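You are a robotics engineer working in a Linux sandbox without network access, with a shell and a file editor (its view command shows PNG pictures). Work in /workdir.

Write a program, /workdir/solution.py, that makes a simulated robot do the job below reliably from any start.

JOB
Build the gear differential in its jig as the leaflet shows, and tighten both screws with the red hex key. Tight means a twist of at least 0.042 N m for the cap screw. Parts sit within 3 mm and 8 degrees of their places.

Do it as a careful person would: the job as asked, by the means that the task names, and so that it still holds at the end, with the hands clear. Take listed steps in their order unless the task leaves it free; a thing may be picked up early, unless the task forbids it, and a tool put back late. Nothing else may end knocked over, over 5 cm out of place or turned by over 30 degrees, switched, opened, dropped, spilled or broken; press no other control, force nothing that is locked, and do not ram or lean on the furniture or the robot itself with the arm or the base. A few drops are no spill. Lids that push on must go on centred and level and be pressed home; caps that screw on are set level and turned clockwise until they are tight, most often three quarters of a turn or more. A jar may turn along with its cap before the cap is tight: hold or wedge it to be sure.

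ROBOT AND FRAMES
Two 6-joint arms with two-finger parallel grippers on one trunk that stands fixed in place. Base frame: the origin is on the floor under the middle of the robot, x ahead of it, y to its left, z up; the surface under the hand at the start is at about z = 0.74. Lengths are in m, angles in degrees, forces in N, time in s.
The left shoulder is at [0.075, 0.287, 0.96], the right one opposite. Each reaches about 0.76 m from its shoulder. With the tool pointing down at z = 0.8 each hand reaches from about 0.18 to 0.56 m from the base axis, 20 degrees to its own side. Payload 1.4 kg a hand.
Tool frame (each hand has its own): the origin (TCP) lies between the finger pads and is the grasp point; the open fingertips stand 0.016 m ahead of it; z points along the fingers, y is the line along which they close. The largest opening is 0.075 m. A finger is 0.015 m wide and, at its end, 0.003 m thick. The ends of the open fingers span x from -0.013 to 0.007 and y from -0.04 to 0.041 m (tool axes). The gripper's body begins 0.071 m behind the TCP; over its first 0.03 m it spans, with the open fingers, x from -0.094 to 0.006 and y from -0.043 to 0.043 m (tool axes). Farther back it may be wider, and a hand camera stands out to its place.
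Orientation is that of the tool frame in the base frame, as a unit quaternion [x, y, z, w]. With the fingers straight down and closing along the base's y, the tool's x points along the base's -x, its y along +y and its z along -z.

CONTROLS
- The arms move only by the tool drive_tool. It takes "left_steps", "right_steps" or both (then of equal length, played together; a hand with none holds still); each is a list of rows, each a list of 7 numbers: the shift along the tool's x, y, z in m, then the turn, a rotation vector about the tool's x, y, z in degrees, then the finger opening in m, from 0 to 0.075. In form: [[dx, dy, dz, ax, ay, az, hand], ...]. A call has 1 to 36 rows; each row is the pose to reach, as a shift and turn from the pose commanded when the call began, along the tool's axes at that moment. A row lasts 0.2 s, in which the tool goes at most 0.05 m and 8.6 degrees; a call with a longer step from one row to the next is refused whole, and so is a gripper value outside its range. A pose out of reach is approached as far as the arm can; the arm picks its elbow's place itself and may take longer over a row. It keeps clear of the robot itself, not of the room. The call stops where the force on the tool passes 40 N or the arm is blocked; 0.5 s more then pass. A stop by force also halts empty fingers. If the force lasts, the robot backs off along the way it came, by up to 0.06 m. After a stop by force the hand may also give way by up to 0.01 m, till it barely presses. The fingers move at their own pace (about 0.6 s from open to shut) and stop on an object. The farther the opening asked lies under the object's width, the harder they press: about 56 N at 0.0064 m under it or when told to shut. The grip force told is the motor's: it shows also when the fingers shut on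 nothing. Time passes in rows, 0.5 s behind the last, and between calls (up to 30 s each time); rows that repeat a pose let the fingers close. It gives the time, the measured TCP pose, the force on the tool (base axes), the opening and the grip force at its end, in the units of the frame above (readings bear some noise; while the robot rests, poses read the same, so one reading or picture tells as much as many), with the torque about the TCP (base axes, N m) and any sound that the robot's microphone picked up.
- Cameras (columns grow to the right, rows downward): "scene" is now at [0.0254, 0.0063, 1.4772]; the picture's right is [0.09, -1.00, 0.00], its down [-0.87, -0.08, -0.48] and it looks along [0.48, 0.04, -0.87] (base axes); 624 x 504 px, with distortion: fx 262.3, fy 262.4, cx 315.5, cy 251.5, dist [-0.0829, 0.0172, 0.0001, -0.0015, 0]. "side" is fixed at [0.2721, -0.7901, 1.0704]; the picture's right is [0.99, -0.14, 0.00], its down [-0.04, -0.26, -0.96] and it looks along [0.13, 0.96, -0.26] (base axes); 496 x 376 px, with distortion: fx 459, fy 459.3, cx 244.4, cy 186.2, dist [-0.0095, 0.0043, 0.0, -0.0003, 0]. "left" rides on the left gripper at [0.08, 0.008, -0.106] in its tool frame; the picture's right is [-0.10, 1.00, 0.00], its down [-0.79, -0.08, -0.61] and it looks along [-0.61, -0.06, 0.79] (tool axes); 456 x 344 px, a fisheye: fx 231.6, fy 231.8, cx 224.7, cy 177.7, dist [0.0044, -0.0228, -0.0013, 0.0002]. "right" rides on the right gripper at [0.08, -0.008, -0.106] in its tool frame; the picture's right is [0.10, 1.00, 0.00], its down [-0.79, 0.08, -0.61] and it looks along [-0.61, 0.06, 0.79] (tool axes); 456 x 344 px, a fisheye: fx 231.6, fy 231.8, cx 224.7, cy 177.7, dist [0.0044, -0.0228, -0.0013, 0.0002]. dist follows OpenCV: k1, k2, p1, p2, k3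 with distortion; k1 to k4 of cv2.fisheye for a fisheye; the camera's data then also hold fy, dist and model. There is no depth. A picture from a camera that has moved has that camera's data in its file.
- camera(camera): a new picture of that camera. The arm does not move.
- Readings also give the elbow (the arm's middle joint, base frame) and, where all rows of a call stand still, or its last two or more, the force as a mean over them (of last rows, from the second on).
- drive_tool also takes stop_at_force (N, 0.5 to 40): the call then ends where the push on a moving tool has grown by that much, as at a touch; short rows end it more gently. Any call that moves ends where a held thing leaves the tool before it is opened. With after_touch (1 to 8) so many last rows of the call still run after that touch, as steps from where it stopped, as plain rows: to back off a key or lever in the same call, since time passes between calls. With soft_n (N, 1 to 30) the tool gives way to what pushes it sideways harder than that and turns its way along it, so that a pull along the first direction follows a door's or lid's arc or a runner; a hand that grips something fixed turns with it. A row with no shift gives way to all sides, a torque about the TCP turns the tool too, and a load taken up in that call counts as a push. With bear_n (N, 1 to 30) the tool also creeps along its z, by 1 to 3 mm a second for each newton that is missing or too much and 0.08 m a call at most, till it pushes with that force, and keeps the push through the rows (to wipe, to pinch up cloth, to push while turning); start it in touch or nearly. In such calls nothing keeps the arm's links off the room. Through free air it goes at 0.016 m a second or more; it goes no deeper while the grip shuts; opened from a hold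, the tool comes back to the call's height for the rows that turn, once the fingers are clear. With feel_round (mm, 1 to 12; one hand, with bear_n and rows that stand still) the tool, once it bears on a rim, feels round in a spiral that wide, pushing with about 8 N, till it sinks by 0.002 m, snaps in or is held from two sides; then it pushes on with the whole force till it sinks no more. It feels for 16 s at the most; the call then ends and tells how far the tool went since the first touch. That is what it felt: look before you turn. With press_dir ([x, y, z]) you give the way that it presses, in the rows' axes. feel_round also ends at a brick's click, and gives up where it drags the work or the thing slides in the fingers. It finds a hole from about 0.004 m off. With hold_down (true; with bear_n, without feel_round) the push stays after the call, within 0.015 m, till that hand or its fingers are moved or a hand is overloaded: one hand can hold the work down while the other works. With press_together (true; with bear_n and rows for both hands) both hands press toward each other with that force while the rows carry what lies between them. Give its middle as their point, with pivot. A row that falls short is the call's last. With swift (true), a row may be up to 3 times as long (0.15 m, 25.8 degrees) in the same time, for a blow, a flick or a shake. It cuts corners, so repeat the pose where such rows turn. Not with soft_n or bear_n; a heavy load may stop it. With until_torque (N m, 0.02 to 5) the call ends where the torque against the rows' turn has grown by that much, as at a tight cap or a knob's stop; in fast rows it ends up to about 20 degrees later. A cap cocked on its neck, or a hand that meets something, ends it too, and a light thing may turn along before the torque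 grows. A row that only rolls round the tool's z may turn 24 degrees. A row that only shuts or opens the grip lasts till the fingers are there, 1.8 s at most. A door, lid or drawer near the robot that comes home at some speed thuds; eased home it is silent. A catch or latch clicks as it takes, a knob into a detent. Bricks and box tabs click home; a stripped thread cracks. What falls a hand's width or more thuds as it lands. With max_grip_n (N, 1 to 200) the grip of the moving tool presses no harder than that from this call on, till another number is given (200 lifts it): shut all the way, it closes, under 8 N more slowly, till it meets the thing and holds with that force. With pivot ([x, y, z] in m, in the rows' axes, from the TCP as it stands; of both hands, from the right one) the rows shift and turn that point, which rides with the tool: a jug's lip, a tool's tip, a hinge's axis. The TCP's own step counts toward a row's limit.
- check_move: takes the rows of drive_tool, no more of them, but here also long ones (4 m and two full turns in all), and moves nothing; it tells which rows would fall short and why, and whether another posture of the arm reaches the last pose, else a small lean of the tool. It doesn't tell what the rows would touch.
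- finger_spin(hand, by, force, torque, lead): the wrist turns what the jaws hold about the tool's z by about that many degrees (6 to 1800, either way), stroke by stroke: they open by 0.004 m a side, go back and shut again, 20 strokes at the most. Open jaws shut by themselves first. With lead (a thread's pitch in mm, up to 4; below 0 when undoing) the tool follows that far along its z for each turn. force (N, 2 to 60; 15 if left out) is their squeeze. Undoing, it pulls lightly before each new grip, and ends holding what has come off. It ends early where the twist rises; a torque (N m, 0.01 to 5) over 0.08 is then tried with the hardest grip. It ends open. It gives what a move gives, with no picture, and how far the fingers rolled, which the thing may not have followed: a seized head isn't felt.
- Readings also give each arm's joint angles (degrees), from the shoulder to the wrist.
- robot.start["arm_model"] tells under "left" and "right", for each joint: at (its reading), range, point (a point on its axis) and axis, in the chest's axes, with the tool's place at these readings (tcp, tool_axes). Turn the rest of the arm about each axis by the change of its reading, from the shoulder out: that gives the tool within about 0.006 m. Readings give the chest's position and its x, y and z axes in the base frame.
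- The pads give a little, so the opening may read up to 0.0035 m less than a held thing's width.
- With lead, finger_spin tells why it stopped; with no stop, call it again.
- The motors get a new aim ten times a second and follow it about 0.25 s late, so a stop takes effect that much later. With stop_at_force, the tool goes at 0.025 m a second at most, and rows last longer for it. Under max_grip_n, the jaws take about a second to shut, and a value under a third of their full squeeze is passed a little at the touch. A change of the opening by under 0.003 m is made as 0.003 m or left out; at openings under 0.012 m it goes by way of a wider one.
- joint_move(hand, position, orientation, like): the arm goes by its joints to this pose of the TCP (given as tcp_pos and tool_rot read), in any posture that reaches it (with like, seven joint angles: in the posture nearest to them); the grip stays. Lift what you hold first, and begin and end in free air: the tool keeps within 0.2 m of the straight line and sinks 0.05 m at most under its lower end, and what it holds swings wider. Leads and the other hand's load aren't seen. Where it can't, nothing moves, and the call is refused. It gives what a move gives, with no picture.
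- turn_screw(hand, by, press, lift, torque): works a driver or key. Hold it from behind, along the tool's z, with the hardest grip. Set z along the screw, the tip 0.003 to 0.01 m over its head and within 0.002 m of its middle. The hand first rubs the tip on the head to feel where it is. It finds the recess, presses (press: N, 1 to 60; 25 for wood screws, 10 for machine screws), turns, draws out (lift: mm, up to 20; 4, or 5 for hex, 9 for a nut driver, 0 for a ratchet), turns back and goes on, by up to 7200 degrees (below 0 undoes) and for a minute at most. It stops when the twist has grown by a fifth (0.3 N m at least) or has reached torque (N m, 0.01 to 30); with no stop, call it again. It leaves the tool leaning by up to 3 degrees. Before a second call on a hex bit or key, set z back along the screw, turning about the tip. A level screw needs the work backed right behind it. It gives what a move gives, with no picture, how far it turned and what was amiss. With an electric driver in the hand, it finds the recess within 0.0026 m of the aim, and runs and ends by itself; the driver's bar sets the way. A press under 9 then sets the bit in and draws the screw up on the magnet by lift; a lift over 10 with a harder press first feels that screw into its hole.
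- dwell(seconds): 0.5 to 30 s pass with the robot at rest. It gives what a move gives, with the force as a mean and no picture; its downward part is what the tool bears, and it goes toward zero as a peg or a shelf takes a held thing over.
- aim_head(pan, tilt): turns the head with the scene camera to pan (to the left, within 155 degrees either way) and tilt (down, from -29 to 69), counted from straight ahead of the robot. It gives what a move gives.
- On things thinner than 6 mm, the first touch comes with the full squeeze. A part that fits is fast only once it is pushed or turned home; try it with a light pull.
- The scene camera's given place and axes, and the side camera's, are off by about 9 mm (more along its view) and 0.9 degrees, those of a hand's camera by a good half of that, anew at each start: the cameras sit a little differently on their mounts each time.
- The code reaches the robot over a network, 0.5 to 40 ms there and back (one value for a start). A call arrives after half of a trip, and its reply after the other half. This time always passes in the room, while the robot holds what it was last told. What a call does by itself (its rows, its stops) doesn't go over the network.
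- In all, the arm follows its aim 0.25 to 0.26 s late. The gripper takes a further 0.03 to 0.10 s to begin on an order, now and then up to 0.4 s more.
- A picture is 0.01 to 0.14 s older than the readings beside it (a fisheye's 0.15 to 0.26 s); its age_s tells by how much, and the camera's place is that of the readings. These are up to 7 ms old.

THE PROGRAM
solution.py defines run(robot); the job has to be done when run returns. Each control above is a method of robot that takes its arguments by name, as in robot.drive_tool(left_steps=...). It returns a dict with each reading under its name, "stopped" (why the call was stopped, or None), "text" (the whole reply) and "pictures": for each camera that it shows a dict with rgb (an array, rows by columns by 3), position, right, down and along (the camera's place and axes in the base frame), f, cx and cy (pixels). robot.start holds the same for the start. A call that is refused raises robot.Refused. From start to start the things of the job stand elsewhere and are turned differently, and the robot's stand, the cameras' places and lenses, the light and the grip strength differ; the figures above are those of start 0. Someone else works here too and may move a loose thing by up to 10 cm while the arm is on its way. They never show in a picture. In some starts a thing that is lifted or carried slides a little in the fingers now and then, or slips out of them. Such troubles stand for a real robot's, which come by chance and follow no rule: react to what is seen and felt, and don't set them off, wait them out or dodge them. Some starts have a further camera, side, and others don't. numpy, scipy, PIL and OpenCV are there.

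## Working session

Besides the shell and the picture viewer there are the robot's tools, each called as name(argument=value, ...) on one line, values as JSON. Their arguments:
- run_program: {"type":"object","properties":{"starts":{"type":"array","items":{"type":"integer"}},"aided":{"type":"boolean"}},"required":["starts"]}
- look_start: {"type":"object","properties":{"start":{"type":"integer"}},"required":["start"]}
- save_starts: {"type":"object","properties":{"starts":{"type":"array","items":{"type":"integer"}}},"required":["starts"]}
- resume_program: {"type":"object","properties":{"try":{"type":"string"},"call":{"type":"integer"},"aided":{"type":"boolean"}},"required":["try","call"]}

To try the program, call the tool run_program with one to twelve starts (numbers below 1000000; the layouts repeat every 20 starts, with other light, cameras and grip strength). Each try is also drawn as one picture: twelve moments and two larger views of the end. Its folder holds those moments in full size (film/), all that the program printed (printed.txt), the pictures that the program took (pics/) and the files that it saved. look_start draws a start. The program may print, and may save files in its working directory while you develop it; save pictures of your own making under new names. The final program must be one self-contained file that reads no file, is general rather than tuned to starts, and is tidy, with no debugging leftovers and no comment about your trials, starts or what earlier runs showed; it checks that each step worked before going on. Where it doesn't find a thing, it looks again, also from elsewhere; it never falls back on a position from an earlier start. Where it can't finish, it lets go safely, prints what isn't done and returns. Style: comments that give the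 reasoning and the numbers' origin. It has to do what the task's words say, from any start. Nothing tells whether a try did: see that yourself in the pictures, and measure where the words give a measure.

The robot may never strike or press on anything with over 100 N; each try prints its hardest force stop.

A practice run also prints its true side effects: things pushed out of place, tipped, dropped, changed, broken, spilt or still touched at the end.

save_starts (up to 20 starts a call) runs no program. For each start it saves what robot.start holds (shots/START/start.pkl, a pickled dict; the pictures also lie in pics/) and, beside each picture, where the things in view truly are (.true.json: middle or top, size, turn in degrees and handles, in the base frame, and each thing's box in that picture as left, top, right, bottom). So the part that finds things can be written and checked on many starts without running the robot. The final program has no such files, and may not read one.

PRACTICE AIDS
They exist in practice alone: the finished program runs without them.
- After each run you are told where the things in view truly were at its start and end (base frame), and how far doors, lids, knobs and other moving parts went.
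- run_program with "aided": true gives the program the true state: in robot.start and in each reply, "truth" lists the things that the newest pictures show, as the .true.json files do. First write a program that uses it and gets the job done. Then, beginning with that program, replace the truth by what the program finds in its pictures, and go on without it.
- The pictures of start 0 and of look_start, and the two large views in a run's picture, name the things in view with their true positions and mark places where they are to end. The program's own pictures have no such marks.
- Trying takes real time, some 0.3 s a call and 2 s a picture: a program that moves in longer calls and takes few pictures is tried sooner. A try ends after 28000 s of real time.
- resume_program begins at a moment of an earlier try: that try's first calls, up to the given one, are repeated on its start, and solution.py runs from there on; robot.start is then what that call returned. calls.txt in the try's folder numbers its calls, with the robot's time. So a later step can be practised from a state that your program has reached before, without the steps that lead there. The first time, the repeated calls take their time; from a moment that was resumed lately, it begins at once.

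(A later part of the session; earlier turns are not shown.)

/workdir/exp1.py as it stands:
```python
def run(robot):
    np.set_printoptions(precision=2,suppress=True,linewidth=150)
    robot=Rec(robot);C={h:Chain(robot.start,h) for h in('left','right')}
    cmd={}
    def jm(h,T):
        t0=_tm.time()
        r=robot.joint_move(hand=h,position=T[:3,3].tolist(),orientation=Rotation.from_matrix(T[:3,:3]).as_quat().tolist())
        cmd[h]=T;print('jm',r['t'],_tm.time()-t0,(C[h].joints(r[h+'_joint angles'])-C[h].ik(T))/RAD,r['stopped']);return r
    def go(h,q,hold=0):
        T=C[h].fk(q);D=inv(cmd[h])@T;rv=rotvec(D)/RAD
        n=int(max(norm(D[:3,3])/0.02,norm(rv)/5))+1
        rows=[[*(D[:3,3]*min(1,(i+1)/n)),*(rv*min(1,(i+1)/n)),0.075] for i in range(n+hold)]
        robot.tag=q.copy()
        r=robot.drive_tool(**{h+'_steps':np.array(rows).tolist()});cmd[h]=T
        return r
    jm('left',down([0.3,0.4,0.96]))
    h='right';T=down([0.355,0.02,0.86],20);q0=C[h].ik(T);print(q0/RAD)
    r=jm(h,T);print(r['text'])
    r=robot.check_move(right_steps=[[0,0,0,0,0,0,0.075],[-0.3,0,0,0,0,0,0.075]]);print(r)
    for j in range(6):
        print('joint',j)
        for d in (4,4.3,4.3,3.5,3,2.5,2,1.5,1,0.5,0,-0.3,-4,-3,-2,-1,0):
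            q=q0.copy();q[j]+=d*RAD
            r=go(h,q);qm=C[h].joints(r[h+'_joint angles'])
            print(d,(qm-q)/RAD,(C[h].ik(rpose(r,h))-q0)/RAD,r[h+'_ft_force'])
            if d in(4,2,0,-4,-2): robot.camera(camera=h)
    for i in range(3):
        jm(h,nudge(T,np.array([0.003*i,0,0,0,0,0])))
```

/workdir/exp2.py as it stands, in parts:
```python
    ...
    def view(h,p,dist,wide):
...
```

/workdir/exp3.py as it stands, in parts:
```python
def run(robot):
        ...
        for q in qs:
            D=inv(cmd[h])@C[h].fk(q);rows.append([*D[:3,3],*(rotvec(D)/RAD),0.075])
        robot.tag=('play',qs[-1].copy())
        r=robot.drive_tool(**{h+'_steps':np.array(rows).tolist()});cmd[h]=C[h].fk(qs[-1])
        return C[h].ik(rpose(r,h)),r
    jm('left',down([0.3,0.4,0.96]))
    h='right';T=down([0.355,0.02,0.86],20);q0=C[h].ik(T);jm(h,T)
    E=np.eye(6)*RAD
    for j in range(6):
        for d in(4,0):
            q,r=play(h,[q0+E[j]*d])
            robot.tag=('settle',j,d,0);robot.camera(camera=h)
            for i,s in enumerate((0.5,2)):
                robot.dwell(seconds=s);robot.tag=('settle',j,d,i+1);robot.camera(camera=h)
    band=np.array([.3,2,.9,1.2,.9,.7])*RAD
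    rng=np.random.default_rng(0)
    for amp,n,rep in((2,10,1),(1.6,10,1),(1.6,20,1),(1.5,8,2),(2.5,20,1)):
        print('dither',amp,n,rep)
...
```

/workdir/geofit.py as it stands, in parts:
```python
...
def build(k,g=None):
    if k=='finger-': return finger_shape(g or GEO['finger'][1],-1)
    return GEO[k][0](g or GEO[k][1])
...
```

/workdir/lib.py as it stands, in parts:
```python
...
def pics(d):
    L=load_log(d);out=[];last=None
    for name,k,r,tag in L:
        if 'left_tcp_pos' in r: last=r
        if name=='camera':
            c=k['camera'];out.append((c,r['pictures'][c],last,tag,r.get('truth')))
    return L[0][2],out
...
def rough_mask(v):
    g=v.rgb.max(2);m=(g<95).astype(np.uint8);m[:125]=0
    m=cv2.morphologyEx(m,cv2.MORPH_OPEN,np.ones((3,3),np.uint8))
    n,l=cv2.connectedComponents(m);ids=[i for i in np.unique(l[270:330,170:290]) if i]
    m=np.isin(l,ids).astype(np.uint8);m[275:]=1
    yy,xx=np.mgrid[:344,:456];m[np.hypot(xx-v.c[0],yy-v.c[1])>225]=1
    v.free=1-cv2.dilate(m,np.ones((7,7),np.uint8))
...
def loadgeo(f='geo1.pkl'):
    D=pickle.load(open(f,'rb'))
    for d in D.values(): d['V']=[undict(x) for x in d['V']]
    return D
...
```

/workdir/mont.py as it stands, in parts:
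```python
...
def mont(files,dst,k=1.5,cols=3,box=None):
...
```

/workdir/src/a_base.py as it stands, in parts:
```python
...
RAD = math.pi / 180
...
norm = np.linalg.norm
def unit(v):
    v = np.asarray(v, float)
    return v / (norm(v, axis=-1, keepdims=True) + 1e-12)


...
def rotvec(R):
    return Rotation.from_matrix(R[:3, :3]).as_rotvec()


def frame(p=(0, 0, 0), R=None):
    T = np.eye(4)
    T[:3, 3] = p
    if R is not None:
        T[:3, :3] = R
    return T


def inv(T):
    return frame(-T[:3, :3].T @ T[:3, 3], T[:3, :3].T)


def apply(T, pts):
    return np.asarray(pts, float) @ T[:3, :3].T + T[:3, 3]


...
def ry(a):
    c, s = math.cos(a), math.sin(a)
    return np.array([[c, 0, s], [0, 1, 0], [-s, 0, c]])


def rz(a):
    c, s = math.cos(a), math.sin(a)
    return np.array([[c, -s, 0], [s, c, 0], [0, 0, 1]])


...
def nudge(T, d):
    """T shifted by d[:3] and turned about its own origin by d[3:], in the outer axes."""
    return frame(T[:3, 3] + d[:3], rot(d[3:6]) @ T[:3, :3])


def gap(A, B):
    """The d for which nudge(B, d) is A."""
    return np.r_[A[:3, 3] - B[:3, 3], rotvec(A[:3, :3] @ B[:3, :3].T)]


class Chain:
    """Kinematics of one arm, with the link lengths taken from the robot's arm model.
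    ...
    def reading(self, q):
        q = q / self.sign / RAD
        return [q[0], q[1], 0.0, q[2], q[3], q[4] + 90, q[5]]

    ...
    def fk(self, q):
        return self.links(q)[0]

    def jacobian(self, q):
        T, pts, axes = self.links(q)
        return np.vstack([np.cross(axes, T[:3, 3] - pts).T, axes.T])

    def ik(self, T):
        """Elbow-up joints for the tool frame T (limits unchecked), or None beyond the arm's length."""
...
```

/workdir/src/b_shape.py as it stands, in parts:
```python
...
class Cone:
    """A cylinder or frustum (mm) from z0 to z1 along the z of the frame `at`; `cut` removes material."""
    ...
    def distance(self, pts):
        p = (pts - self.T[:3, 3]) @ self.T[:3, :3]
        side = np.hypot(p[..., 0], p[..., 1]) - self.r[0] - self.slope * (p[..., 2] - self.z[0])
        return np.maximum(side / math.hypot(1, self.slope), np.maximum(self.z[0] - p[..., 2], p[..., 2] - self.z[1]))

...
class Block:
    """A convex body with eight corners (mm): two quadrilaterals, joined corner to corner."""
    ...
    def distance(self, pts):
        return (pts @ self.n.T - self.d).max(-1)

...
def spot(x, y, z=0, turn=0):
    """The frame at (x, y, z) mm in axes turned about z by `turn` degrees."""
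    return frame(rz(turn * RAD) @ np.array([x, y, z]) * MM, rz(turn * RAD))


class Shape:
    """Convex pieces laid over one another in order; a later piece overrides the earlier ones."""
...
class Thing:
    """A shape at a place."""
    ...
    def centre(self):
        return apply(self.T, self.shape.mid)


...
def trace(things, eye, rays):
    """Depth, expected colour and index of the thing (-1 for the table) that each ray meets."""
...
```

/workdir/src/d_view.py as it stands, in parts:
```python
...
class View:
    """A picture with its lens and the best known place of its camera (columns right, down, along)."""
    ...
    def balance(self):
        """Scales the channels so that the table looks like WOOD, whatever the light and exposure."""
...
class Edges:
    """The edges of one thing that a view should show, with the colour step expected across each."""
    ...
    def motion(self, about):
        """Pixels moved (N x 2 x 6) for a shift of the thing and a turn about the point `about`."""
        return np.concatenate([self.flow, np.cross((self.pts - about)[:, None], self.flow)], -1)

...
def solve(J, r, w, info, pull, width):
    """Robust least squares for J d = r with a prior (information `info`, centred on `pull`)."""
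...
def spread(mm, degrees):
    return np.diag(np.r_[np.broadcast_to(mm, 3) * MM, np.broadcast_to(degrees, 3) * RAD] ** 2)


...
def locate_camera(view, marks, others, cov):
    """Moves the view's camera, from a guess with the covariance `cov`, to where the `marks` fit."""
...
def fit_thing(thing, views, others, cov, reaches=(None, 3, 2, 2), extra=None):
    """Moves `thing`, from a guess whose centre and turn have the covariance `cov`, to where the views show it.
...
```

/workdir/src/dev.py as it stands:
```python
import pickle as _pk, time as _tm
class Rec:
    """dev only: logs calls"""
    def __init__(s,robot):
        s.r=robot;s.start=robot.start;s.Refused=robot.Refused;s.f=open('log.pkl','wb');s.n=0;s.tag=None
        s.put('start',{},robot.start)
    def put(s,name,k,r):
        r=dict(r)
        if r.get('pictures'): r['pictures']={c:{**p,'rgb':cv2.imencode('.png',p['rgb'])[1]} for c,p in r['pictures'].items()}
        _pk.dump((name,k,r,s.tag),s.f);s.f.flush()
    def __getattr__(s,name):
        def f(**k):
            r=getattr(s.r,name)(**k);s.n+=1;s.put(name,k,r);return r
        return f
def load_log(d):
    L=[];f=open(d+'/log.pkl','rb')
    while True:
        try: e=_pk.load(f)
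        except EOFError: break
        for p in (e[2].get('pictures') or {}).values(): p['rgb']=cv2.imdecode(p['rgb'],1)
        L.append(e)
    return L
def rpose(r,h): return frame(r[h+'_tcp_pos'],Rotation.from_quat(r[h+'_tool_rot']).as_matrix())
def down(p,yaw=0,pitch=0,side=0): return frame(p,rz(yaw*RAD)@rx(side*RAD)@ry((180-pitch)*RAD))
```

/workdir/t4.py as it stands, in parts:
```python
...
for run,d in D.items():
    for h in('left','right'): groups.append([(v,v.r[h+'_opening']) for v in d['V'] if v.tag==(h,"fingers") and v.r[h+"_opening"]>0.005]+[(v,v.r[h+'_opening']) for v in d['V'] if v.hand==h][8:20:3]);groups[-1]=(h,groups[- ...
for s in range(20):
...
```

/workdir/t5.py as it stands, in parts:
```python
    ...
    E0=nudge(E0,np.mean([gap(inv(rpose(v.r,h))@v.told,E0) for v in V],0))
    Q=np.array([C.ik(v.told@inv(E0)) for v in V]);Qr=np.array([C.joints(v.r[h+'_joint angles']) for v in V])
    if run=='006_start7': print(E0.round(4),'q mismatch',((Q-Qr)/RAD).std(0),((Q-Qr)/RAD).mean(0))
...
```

```bash
cd /workdir && cat > t6.py <<'E'
from geofit import *
import sys
L=load_log(sys.argv[1]);st=L[0][2];C=Chain(st,'right')
D=loadgeo('geo3.pkl')['006_start7']
W=[Thing(n,build(n),D['W'][n]) for n in('jig','gear board','flange board')]
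S=[1e3,1e3,1e3,57.3,57.3,57.3];g0=None
for name,k,r,tag in L:
    if name=='camera':
        v=View(r['pictures']['right']);rough_mask(v);v.balance()
        a,cov=locate_camera(v,W,W,spread(10,2.5));a,cov=locate_camera(v,W,W,spread(2,.5))
        g=gap(v.T,v.told)
        if g0 is None: g0=g*0+np.array([-4,9,-7.5,-1,-2.6,0.1])/S
        print(tag,'%.2f'%a,((g-g0)*S).round(2),r['pictures']['right'].get('age_s'))
E
python3 t6.py runs/007_start7
sed -i 's/r=robot.drive_tool(\*\*{h+._steps.:np.array(rows).tolist()})/r=robot.drive_tool(swift=True,**{h+"_steps":np.array(rows).tolist()})/; s/    for j in range(6):\n        for d in(4,0)/XX/' exp3.py; python3 - <<'E'
s=open('/workdir/exp3.py').read()
s=s.replace("    for j in range(6):\n        for d in(4,0)","    for j in range(0):\n        for d in(4,0)")
open('/workdir/exp3.py','w').write(s)
E
cat src/a_base.py src/dev.py exp3.py > solution.py
```

```text
('settle', 0, 4, 0) 0.85 [11.25 -7.9  -1.05 -0.02  0.   -2.2 ] 0.218
('settle', 0, 4, 1) 0.86 [-1.39  0.65 -0.39  0.16 -0.13  0.21] 0.236
('settle', 0, 4, 2) 0.86 [-1.42  0.62 -0.4   0.17 -0.14  0.21] 0.216
('settle', 0, 0, 0) 0.86 [-13.87  10.01  -0.08   0.02  -0.03   2.66] 0.222
('settle', 0, 0, 1) 0.86 [-0.35  0.03 -0.2  -0.02 -0.03  0.01] 0.241
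('settle', 0, 0, 2) 0.86 [-0.37  0.02 -0.21 -0.01 -0.04  0.01] 0.23
('settle', 1, 4, 0) 0.85 [-0.48  0.8  15.72  1.97 -1.98  0.16] 0.227
('settle', 1, 4, 1) 0.84 [-0.64  0.38 -0.66  0.01 -0.03  0.23] 0.222
('settle', 1, 4, 2) 0.83 [-0.68  0.43 -0.67 -0.01 -0.04  0.23] 0.235
('settle', 1, 0, 0) 0.84 [-0.44  0.03 -4.45 -0.39  0.3   0.16] 0.231
('settle', 1, 0, 1) 0.85 [-0.41  0.11 -1.28 -0.07  0.02  0.16] 0.226
('settle', 1, 0, 2) 0.85 [-0.42  0.09 -1.32 -0.06 -0.02  0.14] 0.229
('settle', 2, 4, 0) 0.85 [ 4.86  4.57  3.23  1.46 -1.5   0.19] 0.225
('settle', 2, 4, 1) 0.82 [ 0.14 -0.54 -1.45 -0.06 -0.01  0.25] 0.211
('settle', 2, 4, 2) 0.82 [ 0.09 -0.42 -1.49 -0.07 -0.01  0.26] 0.213
('settle', 2, 0, 0) 0.84 [-3.55 -4.01 -4.96 -1.3   1.22  0.2 ] 0.21
('settle', 2, 0, 1) 0.85 [-0.13 -0.21 -1.11 -0.11  0.03  0.12] 0.219
('settle', 2, 0, 2) 0.85 [-0.04 -0.22 -0.98 -0.11  0.04  0.12] 0.242
('settle', 3, 4, 0) 0.84 [ 2.7   2.33 -4.96  1.16 -1.19  0.25] 0.215
('settle', 3, 4, 1) 0.84 [ 0.36  0.05 -1.92  0.08 -0.1   0.23] 0.234
('settle', 3, 4, 2) 0.84 [ 0.22 -0.04 -2.02  0.09 -0.13  0.23] 0.213
('settle', 3, 0, 0) 0.85 [-2.5  -2.92  1.81 -1.17  1.07  0.21] 0.209
('settle', 3, 0, 1) 0.84 [-0.16 -0.02 -1.15 -0.16  0.1   0.15] 0.228
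('settle', 3, 0, 2) 0.85 [-0.14 -0.14 -1.12 -0.15  0.11  0.15] 0.241
('settle', 4, 4, 0) 0.84 [-1.69  1.21  0.36  1.17  1.35  0.16] 0.228
('settle', 4, 4, 1) 0.85 [-0.39 -0.12 -0.85 -0.    0.01  0.2 ] 0.213
('settle', 4, 4, 2) 0.84 [-0.28 -0.28 -0.8  -0.    0.01  0.18] 0.226
('settle', 4, 0, 0) 0.85 [ 0.45 -1.35 -2.19 -1.1  -0.98  0.22] 0.222
('settle', 4, 0, 1) 0.85 [-0.52 -0.39 -1.25 -0.24 -0.13  0.18] 0.241
('settle', 4, 0, 2) 0.85 [-0.45 -0.4  -1.24 -0.23 -0.14  0.19] 0.22
('settle', 5, 4, 0) 0.85 [ 0.71 -3.47 -1.29 -0.33 -0.18  1.9 ] 0.227
('settle', 5, 4, 1) 0.85 [-0.42 -0.11 -1.64 -0.22 -0.23  0.27] 0.236
('settle', 5, 4, 2) 0.84 [-0.37 -0.28 -1.54 -0.21 -0.23  0.25] 0.215
('settle', 5, 0, 0) 0.85 [-1.77  2.76 -1.9  -0.23 -0.2  -1.28] 0.222
('settle', 5, 0, 1) 0.85 [-0.49  0.22 -1.19 -0.18 -0.17  0.15] 0.241
('settle', 5, 0, 2) 0.85 [-0.58  0.23 -1.17 -0.2  -0.16  0.15] 0.22
```

run_program(starts=[7])

```text
start 7: the program ran to its end; ended at 367 s after 222 calls; force stops 0; side effects: none; picture: runs/008_start7/film.png
truly, at the start (base frame, m): differential case middle [0.239, 0.197, 0.764], turned -162.0 degrees; sun gear middle [0.373, 0.369, 0.759], turned -118.0 degrees; planet cross middle [0.395, 0.163, 0.757], turned -175.0 degrees; sun gear middle [0.41, 0.285, 0.767], turned -90.0 degrees; gasket middle [0.333, -0.148, 0.758], turned -90.0 degrees; ring gear middle [0.459, -0.157, 0.758], turned 7.0 degrees; hub bearing middle [0.32, -0.218, 0.76], turned -90.0 degrees; drive cup middle [0.319, 0.217, 0.759], turned 0.0 degrees; cap screw middle [0.246, -0.165, 0.749], turned -29.0 degrees; cap screw middle [0.323, -0.339, 0.749], turned -88.0 degrees; red hex key middle [0.433, -0.241, 0.795], turned -90.0 degrees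; flange board middle [0.378, -0.193, 0.762], turned -90.0 degrees; gear board middle [0.355, 0.23, 0.759], turned -90.0 degrees; differential jig middle [0.355, 0.02, 0.761], turned -90.0 degrees; differential leaflet middle [0.657, 0.118, 0.873], turned -100.0 degrees
truly, at the end (base frame, m): differential case middle [0.239, 0.197, 0.764], turned -162.0 degrees; sun gear middle [0.373, 0.369, 0.759], turned -118.0 degrees; planet cross middle [0.395, 0.163, 0.757], turned -175.0 degrees; sun gear middle [0.41, 0.285, 0.767], turned -90.0 degrees; gasket middle [0.333, -0.148, 0.758], turned -90.0 degrees; ring gear middle [0.459, -0.157, 0.758], turned 7.0 degrees; hub bearing middle [0.32, -0.218, 0.76], turned -90.0 degrees; drive cup middle [0.319, 0.217, 0.759], turned 0.0 degrees; cap screw middle [0.246, -0.165, 0.749], turned -29.0 degrees; cap screw middle [0.323, -0.339, 0.749], turned -88.0 degrees; differential jig middle [0.355, 0.02, 0.761], turned -90.0 degrees; flange board middle [0.378, -0.193, 0.762], turned -90.0 degrees; gear board middle [0.355, 0.23, 0.759], turned -90.0 degrees; red hex key middle [0.433, -0.241, 0.795], turned -90.0 degrees; differential leaflet middle [0.657, 0.118, 0.873], turned -100.0 degrees
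.72 -8.6 ]
[-0.16  0.66 -0.07  0.24  0.17 -0.22] [ 0.13 -2.55 -4.5 ]
[ 0.04  0.5   0.1   0.29 -0.34 -0.47] [-2.75 -1.28 -3.75]
dither 1.6 20 1
[-0.07  0.42  0.07  0.07 -0.14 -0.12] [-0.9  -1.21 -3.17]
[ 0.07  0.88 -0.02  0.14  0.08  0.33] [-1.76 -1.08 -6.14]
[ 0.18  0.27  0.1  -0.06  0.38  0.22] [-0.77 -0.26 -2.4 ]
[-0.02 -0.22  0.72 -0.48 -0.41 -0.04] [-1.41 -0.02 -1.3 ]
[0.04 0.35 0.29 0.04 0.33 0.23] [-1.27 -1.88 -3.41]
[-0.03  0.39  0.3   0.05  0.16 -0.24] [-1.11 -2.32 -3.92]
dither 1.5 8 2
[ 0.    0.48 -0.46  0.32 -0.08 -0.07] [-0.2   0.12 -1.53]
[ 0.1   0.22  0.13 -0.07  0.09  0.02] [-0.88 -0.19 -2.15]
[ 0.03  0.47 -0.2   0.11  0.16 -0.08] [-0.1  -0.52 -2.6 ]
[0.13 0.13 0.01 0.21 0.06 0.01] [-1.43 -0.22 -0.9 ]
[ 0.06  0.5  -0.45  0.29  0.02  0.05] [-0.3   0.3  -1.78]
[-0.15  0.32  0.27 -0.15 -0.07 -0.07] [-0.12 -1.5  -3.39]
dither 2.5 20 1
[ 0.02  0.55  0.32 -0.13  0.16 -0.32] [-1.1  -1.85 -5.24]
[ 0.05 -0.27  0.38 -0.19  0.25 -0.09] [-0.14 -0.66  0.33]
[ 0.14  0.41  0.48 -0.25  0.04  0.06] [-2.07 -0.71 -4.93]
[ 0.18  0.41  0.57 -0.26  0.34  0.01] [-2.17 -1.61 -5.26]
[ 0.04 -0.22  0.86 -0.24  0.31  0.1 ] [-1.43 -2.25 -1.78]
[-0.01  0.62  0.01  0.04 -0.11 -0.06] [-1.16 -0.9  -4.33]
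pulses 0
1.0 [ 0.04  0.01 -0.03  0.03]
1.2 [0.   0.   0.07 0.  ]
1.4 [-0.02  0.07  0.    0.01]
1.6 [ 0.03  0.02 -0.09  0.04]
1.8 [ 0.02  0.05 -0.05 -0.06]
2.0 [ 0.09 -0.05 -0.01  0.02]
2.3 [-0.03  0.   -0.03  0.  ]
pulses 1
1.0 [ 0.04  0.03 -0.09  0.02]
1.2 [ 0.03 -0.01 -0.03  0.04]
1.4 [ 0.39 -0.03 -0.01  0.02]
1.6 [ 0.52  0.63 -0.19 -0.39]
1.8 [ 0.64  0.91 -0.35 -0.34]
2.0 [ 0.82  1.04 -0.94 -1.06]
2.3 [ 1.24  1.55 -1.03 -0.8 ]
pulses 2
1.0 [-0.06 -0.02  0.06  0.04]
1.2 [-0.06  0.33 -0.01 -0.02]
1.4 [ 0.09  0.31 -0.08  0.02]
1.6 [ 0.49  1.01  0.04 -0.04]
1.8 [-0.08 -0.    0.04 -0.12]
2.0 [ 0.45  0.41  0.19 -0.13]
2.3 [0.96 0.36 0.04 0.07]
pulses 3
1.0 [-0.03 -0.01 -0.03  0.01]
1.2 [ 0.07  0.14 -0.04 -0.15]
1.4 [0.19 0.24 0.04 0.01]
1.6 [ 0.42  0.28 -0.37 -0.06]
1.8 [ 0.54  0.46 -0.5   0.12]
2.0 [ 0.54  0.3  -0.18 -0.36]
2.3 [ 0.49  0.64 -0.54 -0.44]
pulses 4
1.0 [-0.  0. -0.  0.]
1.2 [ 0.    0.03 -0.   -0.02]
1.4 [ 0.    0.09 -0.09  0.  ]
1.6 [ 0.02 -0.   -0.09  0.  ]
1.8 [ 0.09  0.16 -0.16 -0.16]
2.0 [ 0.16  0.22 -0.22 -0.32]
2.3 [ 0.47  0.16 -0.32 -0.32]
pulses 5
1.0 [ 0.02  0.03 -0.01 -0.09]
1.2 [ 0.04  0.05 -0.05 -0.01]
1.4 [-0.01 -0.    0.   -0.02]
1.6 [ 0.11  0.18 -0.15 -0.23]
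1.8 [ 0.09  0.15 -0.01 -0.17]
2.0 [ 0.11  0.27 -0.09 -0.22]
2.3 [ 0.23  0.16 -0.19 -0.31]
```

```bash
cd /workdir && python3 - <<'E'
from geofit import *
D=loadgeo('geo3.pkl')['006_start7'];V=D['V']
f=[v for v in V if v.tag[1]=='fingers']
st=pickle.load(open('shots/7/start.pkl','rb'))
ims=[f[i].rgb[:,:,::-1] for i in(2,4,7,9)]
ims=[np.clip((im/255.)**0.6*255,0,255).astype(np.uint8) for im in ims]
mont(ims,'view/a.png',1.3,2)
sd=st['pictures'].get('side');print(st['pictures'].keys())
E
ls shots/*/pics/*side.png | head -20
```

```text
dict_keys(['scene', 'right', 'left', 'side'])
shots/0/pics/000_side.png
shots/1/pics/000_side.png
shots/10/pics/000_side.png
shots/11/pics/000_side.png
shots/12/pics/000_side.png
shots/13/pics/000_side.png
shots/14/pics/000_side.png
shots/15/pics/000_side.png
shots/16/pics/000_side.png
shots/17/pics/000_side.png
shots/18/pics/000_side.png
shots/19/pics/000_side.png
shots/2/pics/000_side.png
shots/3/pics/000_side.png
shots/4/pics/000_side.png
shots/5/pics/000_side.png
shots/6/pics/000_side.png
shots/7/pics/000_side.png
shots/8/pics/000_side.png
shots/9/pics/000_side.png
```

View /workdir/view/a.png

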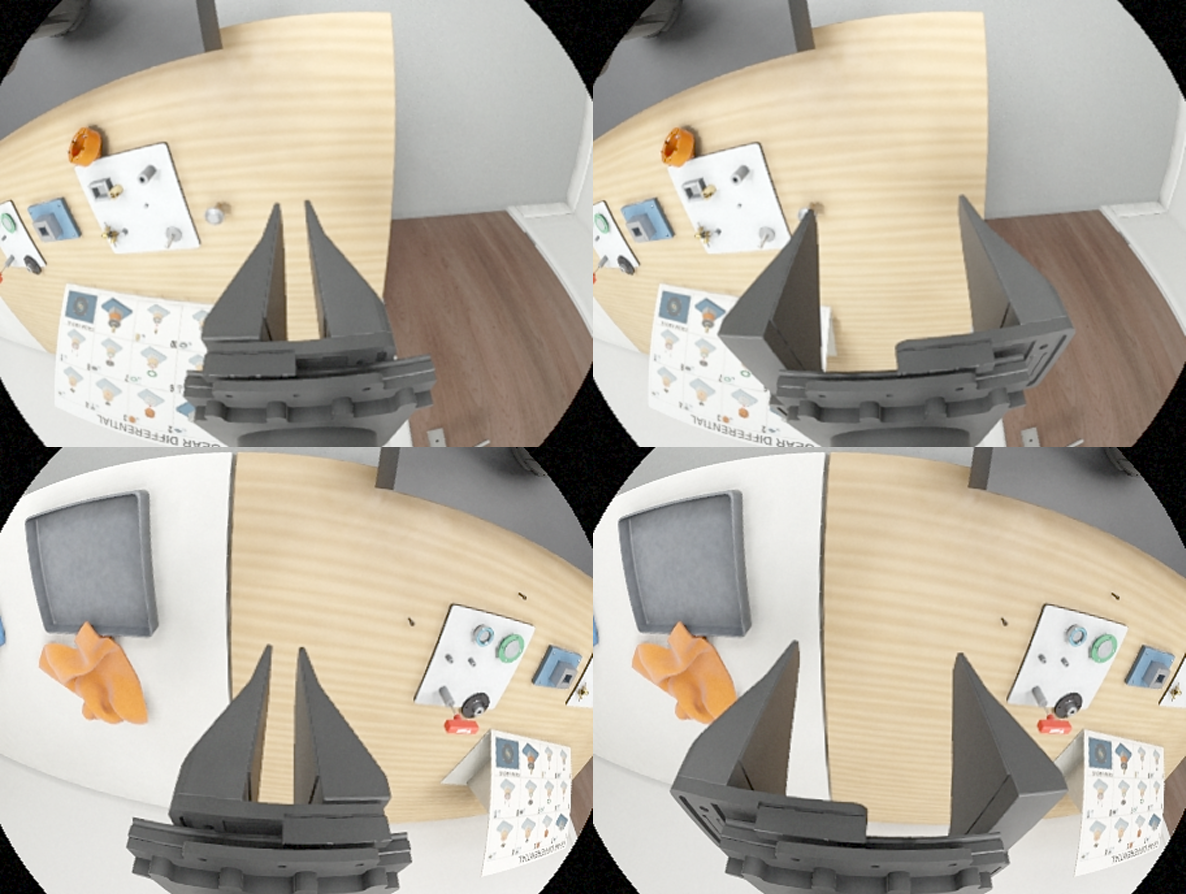

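View /workdir/runs/008_start7/film.png

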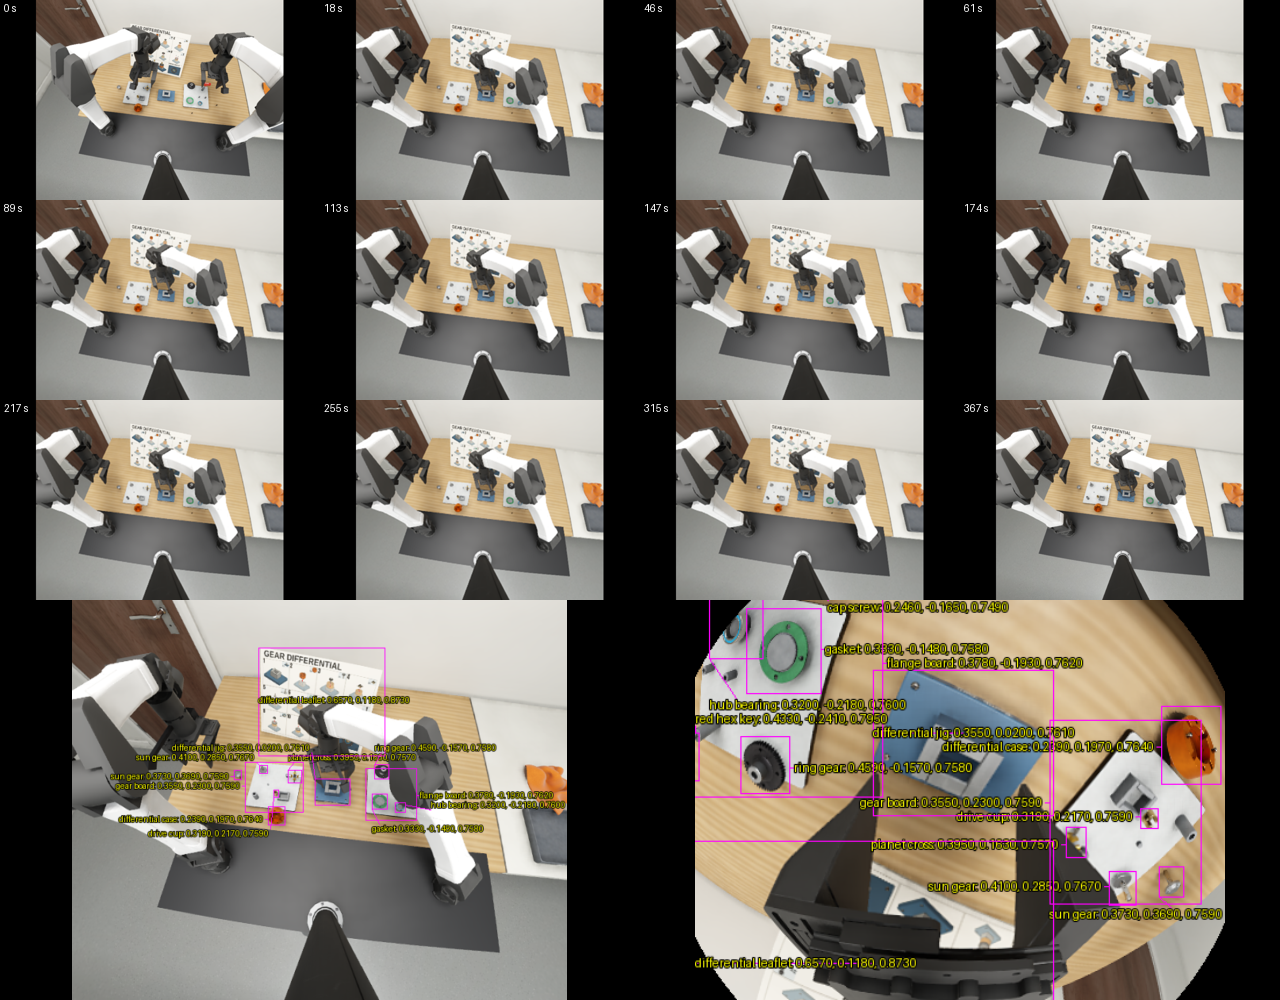

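```bash
cd /workdir && mkdir -p old && cp src/c_models.py old/c_models_param.py && cat > src/c_models.py <<'E'


def plate():
    return [box("black", 0, 7.8, 179, 179), box("white", 7.8, 7.85, 179, 179)]


def tube(x, y, top, outer, inner=0):
    at = spot(x, y)
    return [Cone("grey", 7.8, top, outer, at=at)] + [Cone("black", 9, top, inner, at=at, cut=True)] * (inner > 0)


def bolt_circle(paint, z0, z1, r, angles, cut=True):
    return [Cone(paint, z0, z1, r, at=spot(PITCH / MM, 0, 0, a), cut=cut) for a in angles]


def planet(turn):
    at = frame(R=rz(turn * RAD) @ ry(90 * RAD))
    return [Cone("steel", 5, 24.5, 2, at=at), Cone("gold", 8.3, 13.9, 3.1, 6.9, at=at)]


# The kit's dimensions in mm, measured in close pictures. Each part's z is its axis, upward as it is built in;
# the jig and the boards have the base's axes when they stand square to the robot.
PITCH = 22.5 * MM  # radius of the circle of screw holes and dowels
KEY_TUBE = (55, -48)
SHAPES = {
    "jig": Shape([box("blue", 0, 15.2, 83, 118.8), box("grey", 15.2, 42.8, 42.9, 50.6),
                  box("shade", 15.2, 42.8, 20.2, 28.3, cut=True)], 2.5),
    "gear board": Shape(plate() + [box("grey", 7.8, 22.9, 31.3, 39.4, at=spot(-42.1, -42.1)),
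                                   box("shade", 7.9, 22.9, 20.4, 28.6, at=spot(-42.1, -42.1), cut=True)]
                        + tube(-55.2, 55, 38.6, 8.4, 4.5) + tube(42, -38, 19.4, 5.5) + tube(0, 25, 13, 3.6), 3),
    "flange board": Shape(plate() + tube(*KEY_TUBE, 43.4, 7.9, 2.2) + tube(-8.1, -22, 22.6, 4.75, 2.4)
                          + tube(-8.1, -66, 22.6, 4.75, 2.4)
                          + [Cone("dark", 7.8, 16.5, 21.4, at=spot(-45, 45)), Cone("grey", 16.5, 19.3, 15.6, at=spot(-45, 45)),
                             Cone("dark", 7.8, 16, 13.4, at=spot(-58, -25)), Cone("shade", 16, 19.1, 8.6, at=spot(-58, -25))], 3),
    "case": Shape([box("orange", 0, 15.6, 27.6, 19.6), Cone("orange", 15.6, 38.3, 27),
                   Cone("rust", 19.5, 38.3, 17.5, cut=True), Cone("hole", 0, 19.5, 4.4, cut=True)]
                  + [box("rust", 29.5, 38.3, 50.8, 5.2, at=spot(0, 0, 0, a), cut=True) for a in (45, 135)]
                  + bolt_circle("hole", 28, 38.3, 2.4, (0, 180)) + bolt_circle("steel", 38.3, 44, 1.75, (90, 270), False), 1.5),
    "sun": Shape([Cone("steel", 0, 1, 3, 4), Cone("steel", 1, 29.8, 4), Cone("grey", 29.8, 34.1, 14),
                  Cone("grey", 34.1, 38, 14, 7.2)], 1.2),
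    "cross": Shape([box("dark", -3.6, 3.6, 10, 10)] + sum((planet(a) for a in (0, 90, 180, 270)), []), 1.2),
    "gasket": Shape([Cone("green", 0, 1.5, 27.1), Cone("green", 0, 1.5, 17.3, cut=True)]
                    + bolt_circle("hole", 0, 1.5, 2.1, (0, 90, 180, 270)), 1.5),
    "ring": Shape([Cone("dark", 0, 7.2, 28.8), Cone("dark", 7.2, 9.9, 17, 12), Cone("grey", 9.9, 21, 9.7),
                   Cone("black", 0, 21, 4.4, cut=True)] + bolt_circle("black", 0, 7.2, 2.1, (0, 90, 180, 270)), 1.5),
    "bearing": Shape([Cone("steel", 0, 8, 15.9), Cone("cyan", 7.9, 8.02, 14.9), Cone("steel", 7.9, 8.04, 11.7),
                      Cone("shade", 0, 8.04, 10.5, cut=True)], 1.2),
    "cup": Shape([Cone("brass", 0, 22, 8), Cone("hole", 12, 22, 5, cut=True), box("hole", 15, 22, 17, 4.9, cut=True)], 1),
    "screw": Shape([Cone("black", 0, 14, 2), Cone("dark", 14, 18, 3.3)], 0.8),
    "key": Shape([Cone("steel", 0, 65, 1.75), Cone("red", 65, 78.4, 5.8), box("red", 78.4, 94, 54.5, 13.2)], 1.5),
}
# A finger's cross-sections from its tip back: tool z, back edge (x), inner and outer face (y from the gap).
FINGER = ((16, -6, 0, 2.7), (-10.3, -29.2, 0.8, 7.6), (-48.3, -62.8, 3.6, 23), (-54, -76, 3.8, 26.6))
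FINGER_FRONT = 5.9


def finger_shape(opening):
    half = opening / MM / 2
    cuts = [[[(x, s * (half + y), z) for x, y in ((FINGER_FRONT, inner), (FINGER_FRONT, outer), (back, outer), (back, inner))]
             for z, back, inner, outer in FINGER] for s in (1, -1)]
    return Shape([Block("finger", c[i] + c[i + 1]) for c in cuts for i in range(3)], 1.5)


# The rest of the hand, a little oversize: slide rails, wrist motors, and the camera on its stalk.
PALM = Shape([box("finger", -101, -54, 102, 128, at=spot(-44, 0)), Cone("finger", -205, -101, 40, at=spot(-44, 0)),
              box("finger", -140, -112, 110, 30, at=spot(30, 0))], 6)
LENS = Shape([box("finger", -34, 3, 50, 50)], 6)
E
cat > src/e_world.py <<'E'


# ---------------------------------------------------------------------------- where things truly are

class Arm:
    """One arm's readings, and the corrections that turn them into true places.

    The corrections are joint offsets (0-5), the shoulder's place (6-11), the camera's seat (12-17), sag under
    the arm's weight (18-21) and a slack (22-27) for the rest, which holds near the present pose only.
    """

    SLACK = np.r_[[0.8 * MM] * 3, [0.15 * RAD] * 3]
    DOUBT = np.r_[[2.5 * RAD] * 6, [10 * MM] * 3, [0.3 * RAD] * 3, 4 * MM, 3 * MM, 6 * MM, [0.35 * RAD] * 3,
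                  [1.2 * RAD] * 4, SLACK]

    def __init__(self, start, name):
        self.name, self.chain, self.fix = name, Chain(start, name), np.zeros(len(self.DOUBT))
        self.opening = self.fingers = None
        self.read(start)
        self.seat = inv(self.chain.fk(self.q)) @ View(start["pictures"][name]).told

    def read(self, reply):
        told = frame(reply[self.name + "_tcp_pos"], Rotation.from_quat(reply[self.name + "_tool_rot"]).as_matrix())
        joints = self.chain.joints(reply[self.name + "_joint angles"])
        # The joint readings are rounded to 0.1 degree, 0.7 mm at the tool; the tool's place is read more finely.
        J, weight = self.chain.jacobian(joints), np.diag([1e4] * 3 + [5e2] * 3)
        self.q = joints + np.linalg.lstsq(np.r_[weight @ J, 2e3 * np.eye(6)],
                                          np.r_[weight @ gap(told, self.chain.fk(joints)), np.zeros(6)], rcond=None)[0]
        self.force = np.array(reply[self.name + "_ft_force"])
        opening = reply[self.name + "_opening"]
        if self.opening is None or abs(opening - self.opening) > 0.15 * MM:
            self.opening, self.fingers = opening, finger_shape(opening)

    def bend(self, q, fix):
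        fore = math.sin(q[1] + q[2] - self.chain.crank)
        return fix[:6] + [0, fix[18] * math.sin(q[1]) + fix[19] * fore, fix[20] * fore, fix[21] * math.sin(sum(q[1:4])), 0, 0]

    def stand(self, fix):
        return nudge(frame(self.chain.base), fix[6:12]) @ frame(-self.chain.base)

    def tool(self, q=None, fix=None):
        q, fix = self.q if q is None else q, self.fix if fix is None else fix
        return nudge(self.stand(fix) @ self.chain.fk(q + self.bend(q, fix)), fix[22:])

    def eye(self, fix=None):
        """The camera in the tool's frame."""
        return self.seat @ nudge(np.eye(4), (self.fix if fix is None else fix)[12:18])

    def joints_for(self, T, margin=3 * RAD):
        """The readings at which the tool is truly at T; None if they are not well within the arm's range."""
        q = self.chain.ik(inv(self.stand(self.fix)) @ nudge(T, -self.fix[22:]))
        if q is None:
            return None
        q = q - self.bend(q - self.bend(q, self.fix), self.fix)
        # Near the stretched elbow small steps of the tool need large ones of the joints.
        fine = (q > self.chain.lo + margin).all() and (q < self.chain.hi - margin).all() and q[2] > self.chain.crank + 4 * margin
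        return q if fine else None

    def leverage(self, about, camera=False):
        """How each correction shifts (at the point `about`) and turns what rides on the tool or on the camera."""
        def pose(fix):
            return self.tool(fix=fix) @ self.eye(fix) if camera else self.tool(fix=fix)
        T = pose(self.fix)
        steps = np.array([pose(self.fix + 1e-6 * e) for e in np.eye(len(self.fix))]) @ inv(T) - np.eye(4)
        return np.r_[(steps[:, :3] @ np.r_[about, 1]).T, steps[:, (2, 0, 1), (1, 2, 0)].T] / 1e-6

    def body(self, T=None, fingers=None):
        T = self.tool() if T is None else T
        return [Thing(self.name + " fingers", fingers or self.fingers, T), Thing(self.name + " palm", PALM, T),
                Thing(self.name + " lens", LENS, T @ self.seat)]


class World:
    """The arms' corrections and the things' places, estimated together by a Kalman filter.

    The jig defines the frame. Every picture measures things against its camera, so what counts for a fit, the
    place of one thing against another, is known far better than the readings alone would tell.
    """

    def __init__(self, arms, names):
        self.arms, self.things, self.grips, self.slot = arms, {}, {}, {}
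        n = 0
        for name, size in [(a.name, len(a.fix)) for a in arms] + [(name, 6) for name in names]:
            self.slot[name], n = slice(n, n + size), n + size
        self.P = np.zeros((n, n))
        for arm in arms:
            self.P[self.slot[arm.name], self.slot[arm.name]] = np.diag(arm.DOUBT ** 2)

    def put(self, thing, cov, arm=None):
        """Starts a thing afresh at its present place, in `arm`'s fingers if given; `cov` is in the base's axes."""
        s, turn = self.slot[thing.name], np.kron(np.eye(2), thing.T[:3, :3])
        self.P[s], self.P[:, s] = 0, 0
        self.P[s, s] = turn.T @ cov @ turn
        self.things[thing.name] = thing
        self.grips.pop(thing.name, None)
        if arm:
            self.grips[thing.name] = arm, inv(arm.tool()) @ thing.T

    def loosen(self, thing, cov):
        s, turn = self.slot[thing.name], np.kron(np.eye(2), thing.T[:3, :3])
        self.P[s, s] += turn.T @ cov @ turn

    def forget(self, name):
        self.things.pop(name, None)
        self.grips.pop(name, None)

    def held(self, arm):
        return next((self.things[name] for name, (a, _) in self.grips.items() if a is arm), None)

    def slacken(self, arm, cov):
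        s = slice(self.slot[arm.name].stop - 6, self.slot[arm.name].stop)
        self.P[s, s] += cov

    def read(self, reply):
        for arm in self.arms:
            before = arm.q
            arm.read(reply)
            way = np.abs(arm.q - before) @ [1, 1, 1, 0.6, 0.6, 0.3]
            # The slack is forgotten over some 25 degrees of joint travel, and play shows at the least movement.
            keep = math.exp(-way / (25 * RAD) - 0.02 * min(1, way / (0.7 * RAD)))
            s = slice(self.slot[arm.name].stop - 6, self.slot[arm.name].stop)
            arm.fix[22:] *= keep
            self.P[s] *= keep
            self.P[:, s] *= keep
            self.slacken(arm, np.diag(arm.SLACK ** 2) * (1 - keep ** 2))
        self.carry()

    def carry(self):
        for name, (arm, grip) in self.grips.items():
            self.things[name].T = arm.tool() @ grip

    def correct(self, A, S, found, left):
        """Takes in that the quantity A x, of covariance S, was `found`, with the covariance `left`."""
        K = self.P @ A.T @ np.linalg.inv(S)
        self.P -= K @ (S - left) @ K.T
        x = K @ found
        for arm in self.arms:
            arm.fix += x[self.slot[arm.name]]
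        for name, thing in self.things.items():
            mid = frame(thing.shape.mid)
            step = mid @ nudge(np.eye(4), x[self.slot[name]]) @ inv(mid)
            thing.T = thing.T @ step
            if name in self.grips:
                self.grips[name] = self.grips[name][0], self.grips[name][1] @ step
        self.carry()

    def leverage(self, thing, about):
        """How the state shifts (at the point `about`) and turns a thing."""
        A = np.zeros((6, len(self.P)))
        if thing.name in self.slot:
            R = thing.T[:3, :3]
            A[:, self.slot[thing.name]] = np.block([[R, np.cross(R.T, about - thing.centre()).T], [0 * R, R]])
        arm = self.grips[thing.name][0] if thing.name in self.grips else next(
            (a for a in self.arms if thing.name == a.name + " fingers"), None)
        if arm:
            A[:, self.slot[arm.name]] = arm.leverage(about)
        return A

    def doubt(self, a, b, about):
        """The covariance of thing a's place against thing b's, at the point `about`."""
        A = self.leverage(a, about) - self.leverage(b, about)
        return A @ self.P @ A.T

    def scene(self, arm):
        """Everything that `arm`'s camera can see or that can hide something from it."""
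        return list(self.things.values()) + [t for a in self.arms for t in a.body()[:1 if a is arm else 3]]

    def orient(self, arm, view, marks):
        """Finds the camera roughly from all marks at once, while its place is too vague for any single one."""
        A = np.zeros((6, len(self.P)))
        A[:, self.slot[arm.name]] = arm.leverage(view.T[:3, 3], True)
        S = A @ self.P @ A.T
        if S[3:, 3:].trace() < (0.8 * RAD) ** 2:
            return True
        if locate_camera(view, marks, self.scene(arm), S)[0] < 0.4:
            return False
        noise = spread(3, 0.6)
        self.correct(A, S + noise, gap(view.T, arm.tool() @ arm.eye()), 0 * S + 0.0 * noise)
        return True

    def measure(self, arm, view, thing, need):
        """Fits one thing in a picture and takes that in if at least the share `need` of its edges shows.

        Returns that share, or None if too little of the thing can be seen from there to tell.
        """
        view.T, scene, centre = arm.tool() @ arm.eye(), self.scene(arm), thing.centre()
        ray = centre - view.T[:3, 3]
        if unit(ray) @ view.T[:3, 2] < 0.25:
            return None
        edges = Edges(view, thing, scene)
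        if edges.clean.sum() < 10:
            return None
        A = self.leverage(thing, centre)
        A[:, self.slot[arm.name]] -= arm.leverage(centre, True)
        # Blur and glare move outlines by some tenths of a pixel: that mostly looks like another distance.
        pixel, size = norm(ray) / view.f[0], 2 * edges.px.std(0).max() + 3
        S = A @ self.P @ A.T + spread(0.12 * pixel / MM, 0.25 / size / RAD)
        S[:3, :3] += np.outer(ray, ray) * (0.3 / size) ** 2
        flow = edges.motion(centre)
        vague = math.sqrt(np.einsum("nij,jk,nik->", flow, S, flow) / len(flow))
        trial = thing.at(thing.T)
        score, left = fit_thing(trial, [view], scene, S, (None, 3, 2, 2) if vague > 2 else (3, 2))
        mid = frame(thing.shape.mid)
        found = gap(trial.T @ mid, thing.T @ mid)
        self.last = found, vague, found @ np.linalg.solve(S, found)  #dev
        if score >= need:
            self.correct(A, S, found, left)
            view.T = arm.tool() @ arm.eye()
        return score
E
cat > src/f_motion.py <<'E'


# ---------------------------------------------------------------------------- moving

class Trouble(Exception):
    """A step did not work out."""


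def between(A, B, f):
    return nudge(A, gap(B, A) * f)


def lifted(T, by):
    """T moved by a vector, or straight up by a number."""
    return frame(T[:3, 3] + (by * Z if np.isscalar(by) else by), T[:3, :3])


class Hand(Arm):
    """Drives one arm against its friction.

    A joint stays put until its command is about BAND ahead, then follows that far behind. So the command leads
    each joint by its band while it is to move, and returns to the joint afterwards.
    """

    BAND = np.array([0.3, 1.9, 0.85, 1.1, 0.9, 0.7]) * RAD
    SCATTER = np.array([0.06, 0.25, 0.4, 0.15, 0.1, 0.1]) * RAD  # of a small step, as the joint breaks free

    def __init__(self, robot, name):
        super().__init__(robot.start, name)
        self.robot, self.world = robot, None
        self.aim, self.jaws = None, self.opening
        self.stiction = np.array([self.BAND, self.BAND]) * [1.3, 1.25, 1.3, 1.15, 1.4, 1.4]

    def call(self, control, **arguments):
        reply = getattr(self.robot, control)(**arguments)
        self.world.read(reply)
        return reply

    def resync(self):
        """Makes the commanded pose known again, after a stop or a control that chose its own way. Free air only."""
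        for rise in (0, 0.004, 0.01):
            T = lifted(self.chain.fk(self.q), rise)
            try:
                self.call("joint_move", hand=self.name, position=T[:3, 3].tolist(), like=self.chain.reading(self.q),
                          orientation=Rotation.from_matrix(T[:3, :3]).as_quat().tolist())
                self.aim = T
                return
            except self.robot.Refused:
                continue

    def play(self, commands, **options):
        """Runs rows through these commanded joints. Returns the last reply."""
        origin = self.chain.fk(self.q) if self.aim is None else self.aim
        poses = [origin]
        for q in commands:
            T, last = self.chain.fk(q), poses[-1]
            step = gap(T, last)
            n = math.ceil(max(norm(step[:3]) / 0.048, norm(step[3:]) / (8.3 * RAD), 1e-9))
            poses += [between(last, T, (i + 1) / n) for i in range(n)]
        for first in range(0, len(poses) - 1, 36):
            part = [inv(poses[first]) @ T for T in poses[first + 1:first + 37]]
            rows = [[*D[:3, 3], *(rotvec(D) / RAD), self.jaws] for D in part]
            reply = self.call("drive_tool", **{self.name + "_steps": np.array(rows).tolist()}, **options)
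            if reply["stopped"] or options.keys() - {"max_grip_n"}:
                self.aim = None
                return reply
        if self.aim is not None:
            self.aim = poses[-1]
        return reply

    def line(self, goal, start=None):
        """Joints along the straight line to the true pose `goal`, or None if the arm can't follow it."""
        start = self.tool() if start is None else start
        step = gap(goal, start)
        n = math.ceil(max(norm(step[:3]) / 0.012, norm(step[3:]) / (4 * RAD), 1e-9))
        path = [self.joints_for(between(start, goal, (i + 1) / n), 1.5 * RAD) for i in range(n)]
        return None if any(q is None for q in path) else path

    def paced(self, path, pace):
        """The joint path from the present pose, cut into rows of `pace` metres that start and end gently."""
        path = np.array([self.q] + list(path))
        poses = [self.chain.fk(q) for q in path]
        steps = np.array([gap(b, a) for a, b in zip(poses, poses[1:])])
        length = np.r_[0, np.cumsum(np.maximum(norm(steps[:, :3], axis=1), 0.3 * norm(steps[:, 3:], axis=1)) + 1e-9)]
        n = math.ceil(length[-1] / pace)
        speed = np.minimum(1, np.minimum(np.arange(1, n + 3), np.arange(n + 2, 0, -1)) / 2.5) if n > 1 else np.ones(1)
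        marks = np.r_[0, np.cumsum(speed)] / speed.sum() * length[-1]
        return np.array([np.interp(marks, length, column) for column in path.T]).T

    def glide(self, path, pace=0.03):
        """Follows a joint path and comes to rest, so that a picture taken next is a still one."""
        if path is None:
            raise Trouble(f"the {self.name} arm can't reach there")
        path = self.paced(path, pace)
        lead = self.BAND * np.clip(np.diff(path, axis=0) / (0.04 * RAD), -1, 1)
        commands = list(np.clip(path[1:] + lead, self.chain.lo + 0.003, self.chain.hi - 0.003))
        reply = self.play(commands + commands[-1:] * 2 + [path[-1]])
        if (np.abs(self.q - path[-1]) > self.BAND + 1.2 * RAD).any():
            print("glide off", self.name, (self.q - path[-1]) / RAD, reply["stopped"], reply["text"][:200].split("left_tcp")[0])  #dev
            self.aim = None
        return reply

    def slide(self, goal, pace=0.02):
        return self.glide(self.line(goal), pace)

    def inch(self, step):
        """Turns joints by small amounts, each with a short kick that barely breaks it free."""
        before, side = self.q, (step > 0).astype(int)
        rows = np.where((np.abs(step) > 0.7 * RAD) | (np.arange(6) == 0), 3, 1)
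        gain = np.where(rows == 3, 1.0, 0.45)
        kick = np.sign(step) * (np.where(rows == 3, self.BAND, self.stiction[side, range(6)]) + np.abs(step) / gain)
        self.play([before + np.where(rows > i, kick, step * (rows.max() - i <= rows)) * (rows > i if i < 0 else 1)
                   for i in range(rows[step != 0].max())] + [before + step] * 2)
        short = (np.abs(step) - np.sign(step) * (self.q - before)) * (step != 0) * (rows == 1)
        self.stiction[side, range(6)] += 0.5 * np.clip(short / gain, -0.4 * RAD, 0.4 * RAD)
        self.stiction = np.clip(self.stiction, 0.7 * self.BAND, 2.2 * self.BAND)
        print("inch", (step / RAD).round(2), ((self.q - before) / RAD).round(2))  #dev

    def settle(self, goal, point, allow, tries=8):
        """Brings the tool to the true pose `goal` within `allow` (shift at `point`, turn; base axes).

        Each round uses only the joints whose gain outweighs their scatter. Returns whether it got there.
        """
        for _ in range(tries):
            T = self.tool()
            tip = apply(inv(goal), point)
            error = np.r_[point - apply(T, tip), gap(goal, T)[3:]] / allow
            print("  settle", (error * allow * [1e3, 1e3, 1e3, 57.3, 57.3, 57.3]).round(2))  #dev
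            if np.abs(error).max() < 1:
                return True
            J = self.chain.jacobian(self.q)
            J[:3] += np.cross(J[3:].T, apply(T, tip) - T[:3, 3]).T
            J, best = J / allow[:, None], None
            for choice in range(1, 64):
                used = np.array([choice >> j & 1 for j in range(6)], bool)
                step = np.zeros(6)
                step[used] = np.linalg.solve(J[:, used].T @ J[:, used] + np.eye(used.sum()) * (0.2 / RAD) ** 2, J[:, used].T @ error)
                cost = 3 * norm(error - J @ step) ** 2 + ((J * self.SCATTER)[:, used] ** 2).sum()
                if best is None or cost < best[0]:
                    best = cost, step
            self.inch(best[1])
        return False

    def grip(self, opening, force=200, wait=5):
        self.jaws = opening
        return self.call("drive_tool", **{self.name + "_steps": [[0, 0, 0, 0, 0, 0, opening]] * wait}, max_grip_n=force)
E
python3 - <<'E'
s=open('/workdir/src/f_motion.py').read()
s=s.replace("""        self.play([before + np.where(rows > i, kick, step * (rows.max() - i <= rows)) * (rows > i if i < 0 else 1)
                   for i in range(rows[step != 0].max())] + [before + step] * 2)""","""        self.play([before + np.where(rows > i, kick, step) for i in range(rows[step != 0].max() + 2)])""")
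open('/workdir/src/f_motion.py','w').write(s)
s=open('/workdir/src/e_world.py').read()
s=s.replace("gap(view.T, arm.tool() @ arm.eye()), 0 * S + 0.0 * noise)","gap(view.T, arm.tool() @ arm.eye()), 0 * S)")
open('/workdir/src/e_world.py','w').write(s)
E
```

```text
(no output)
```

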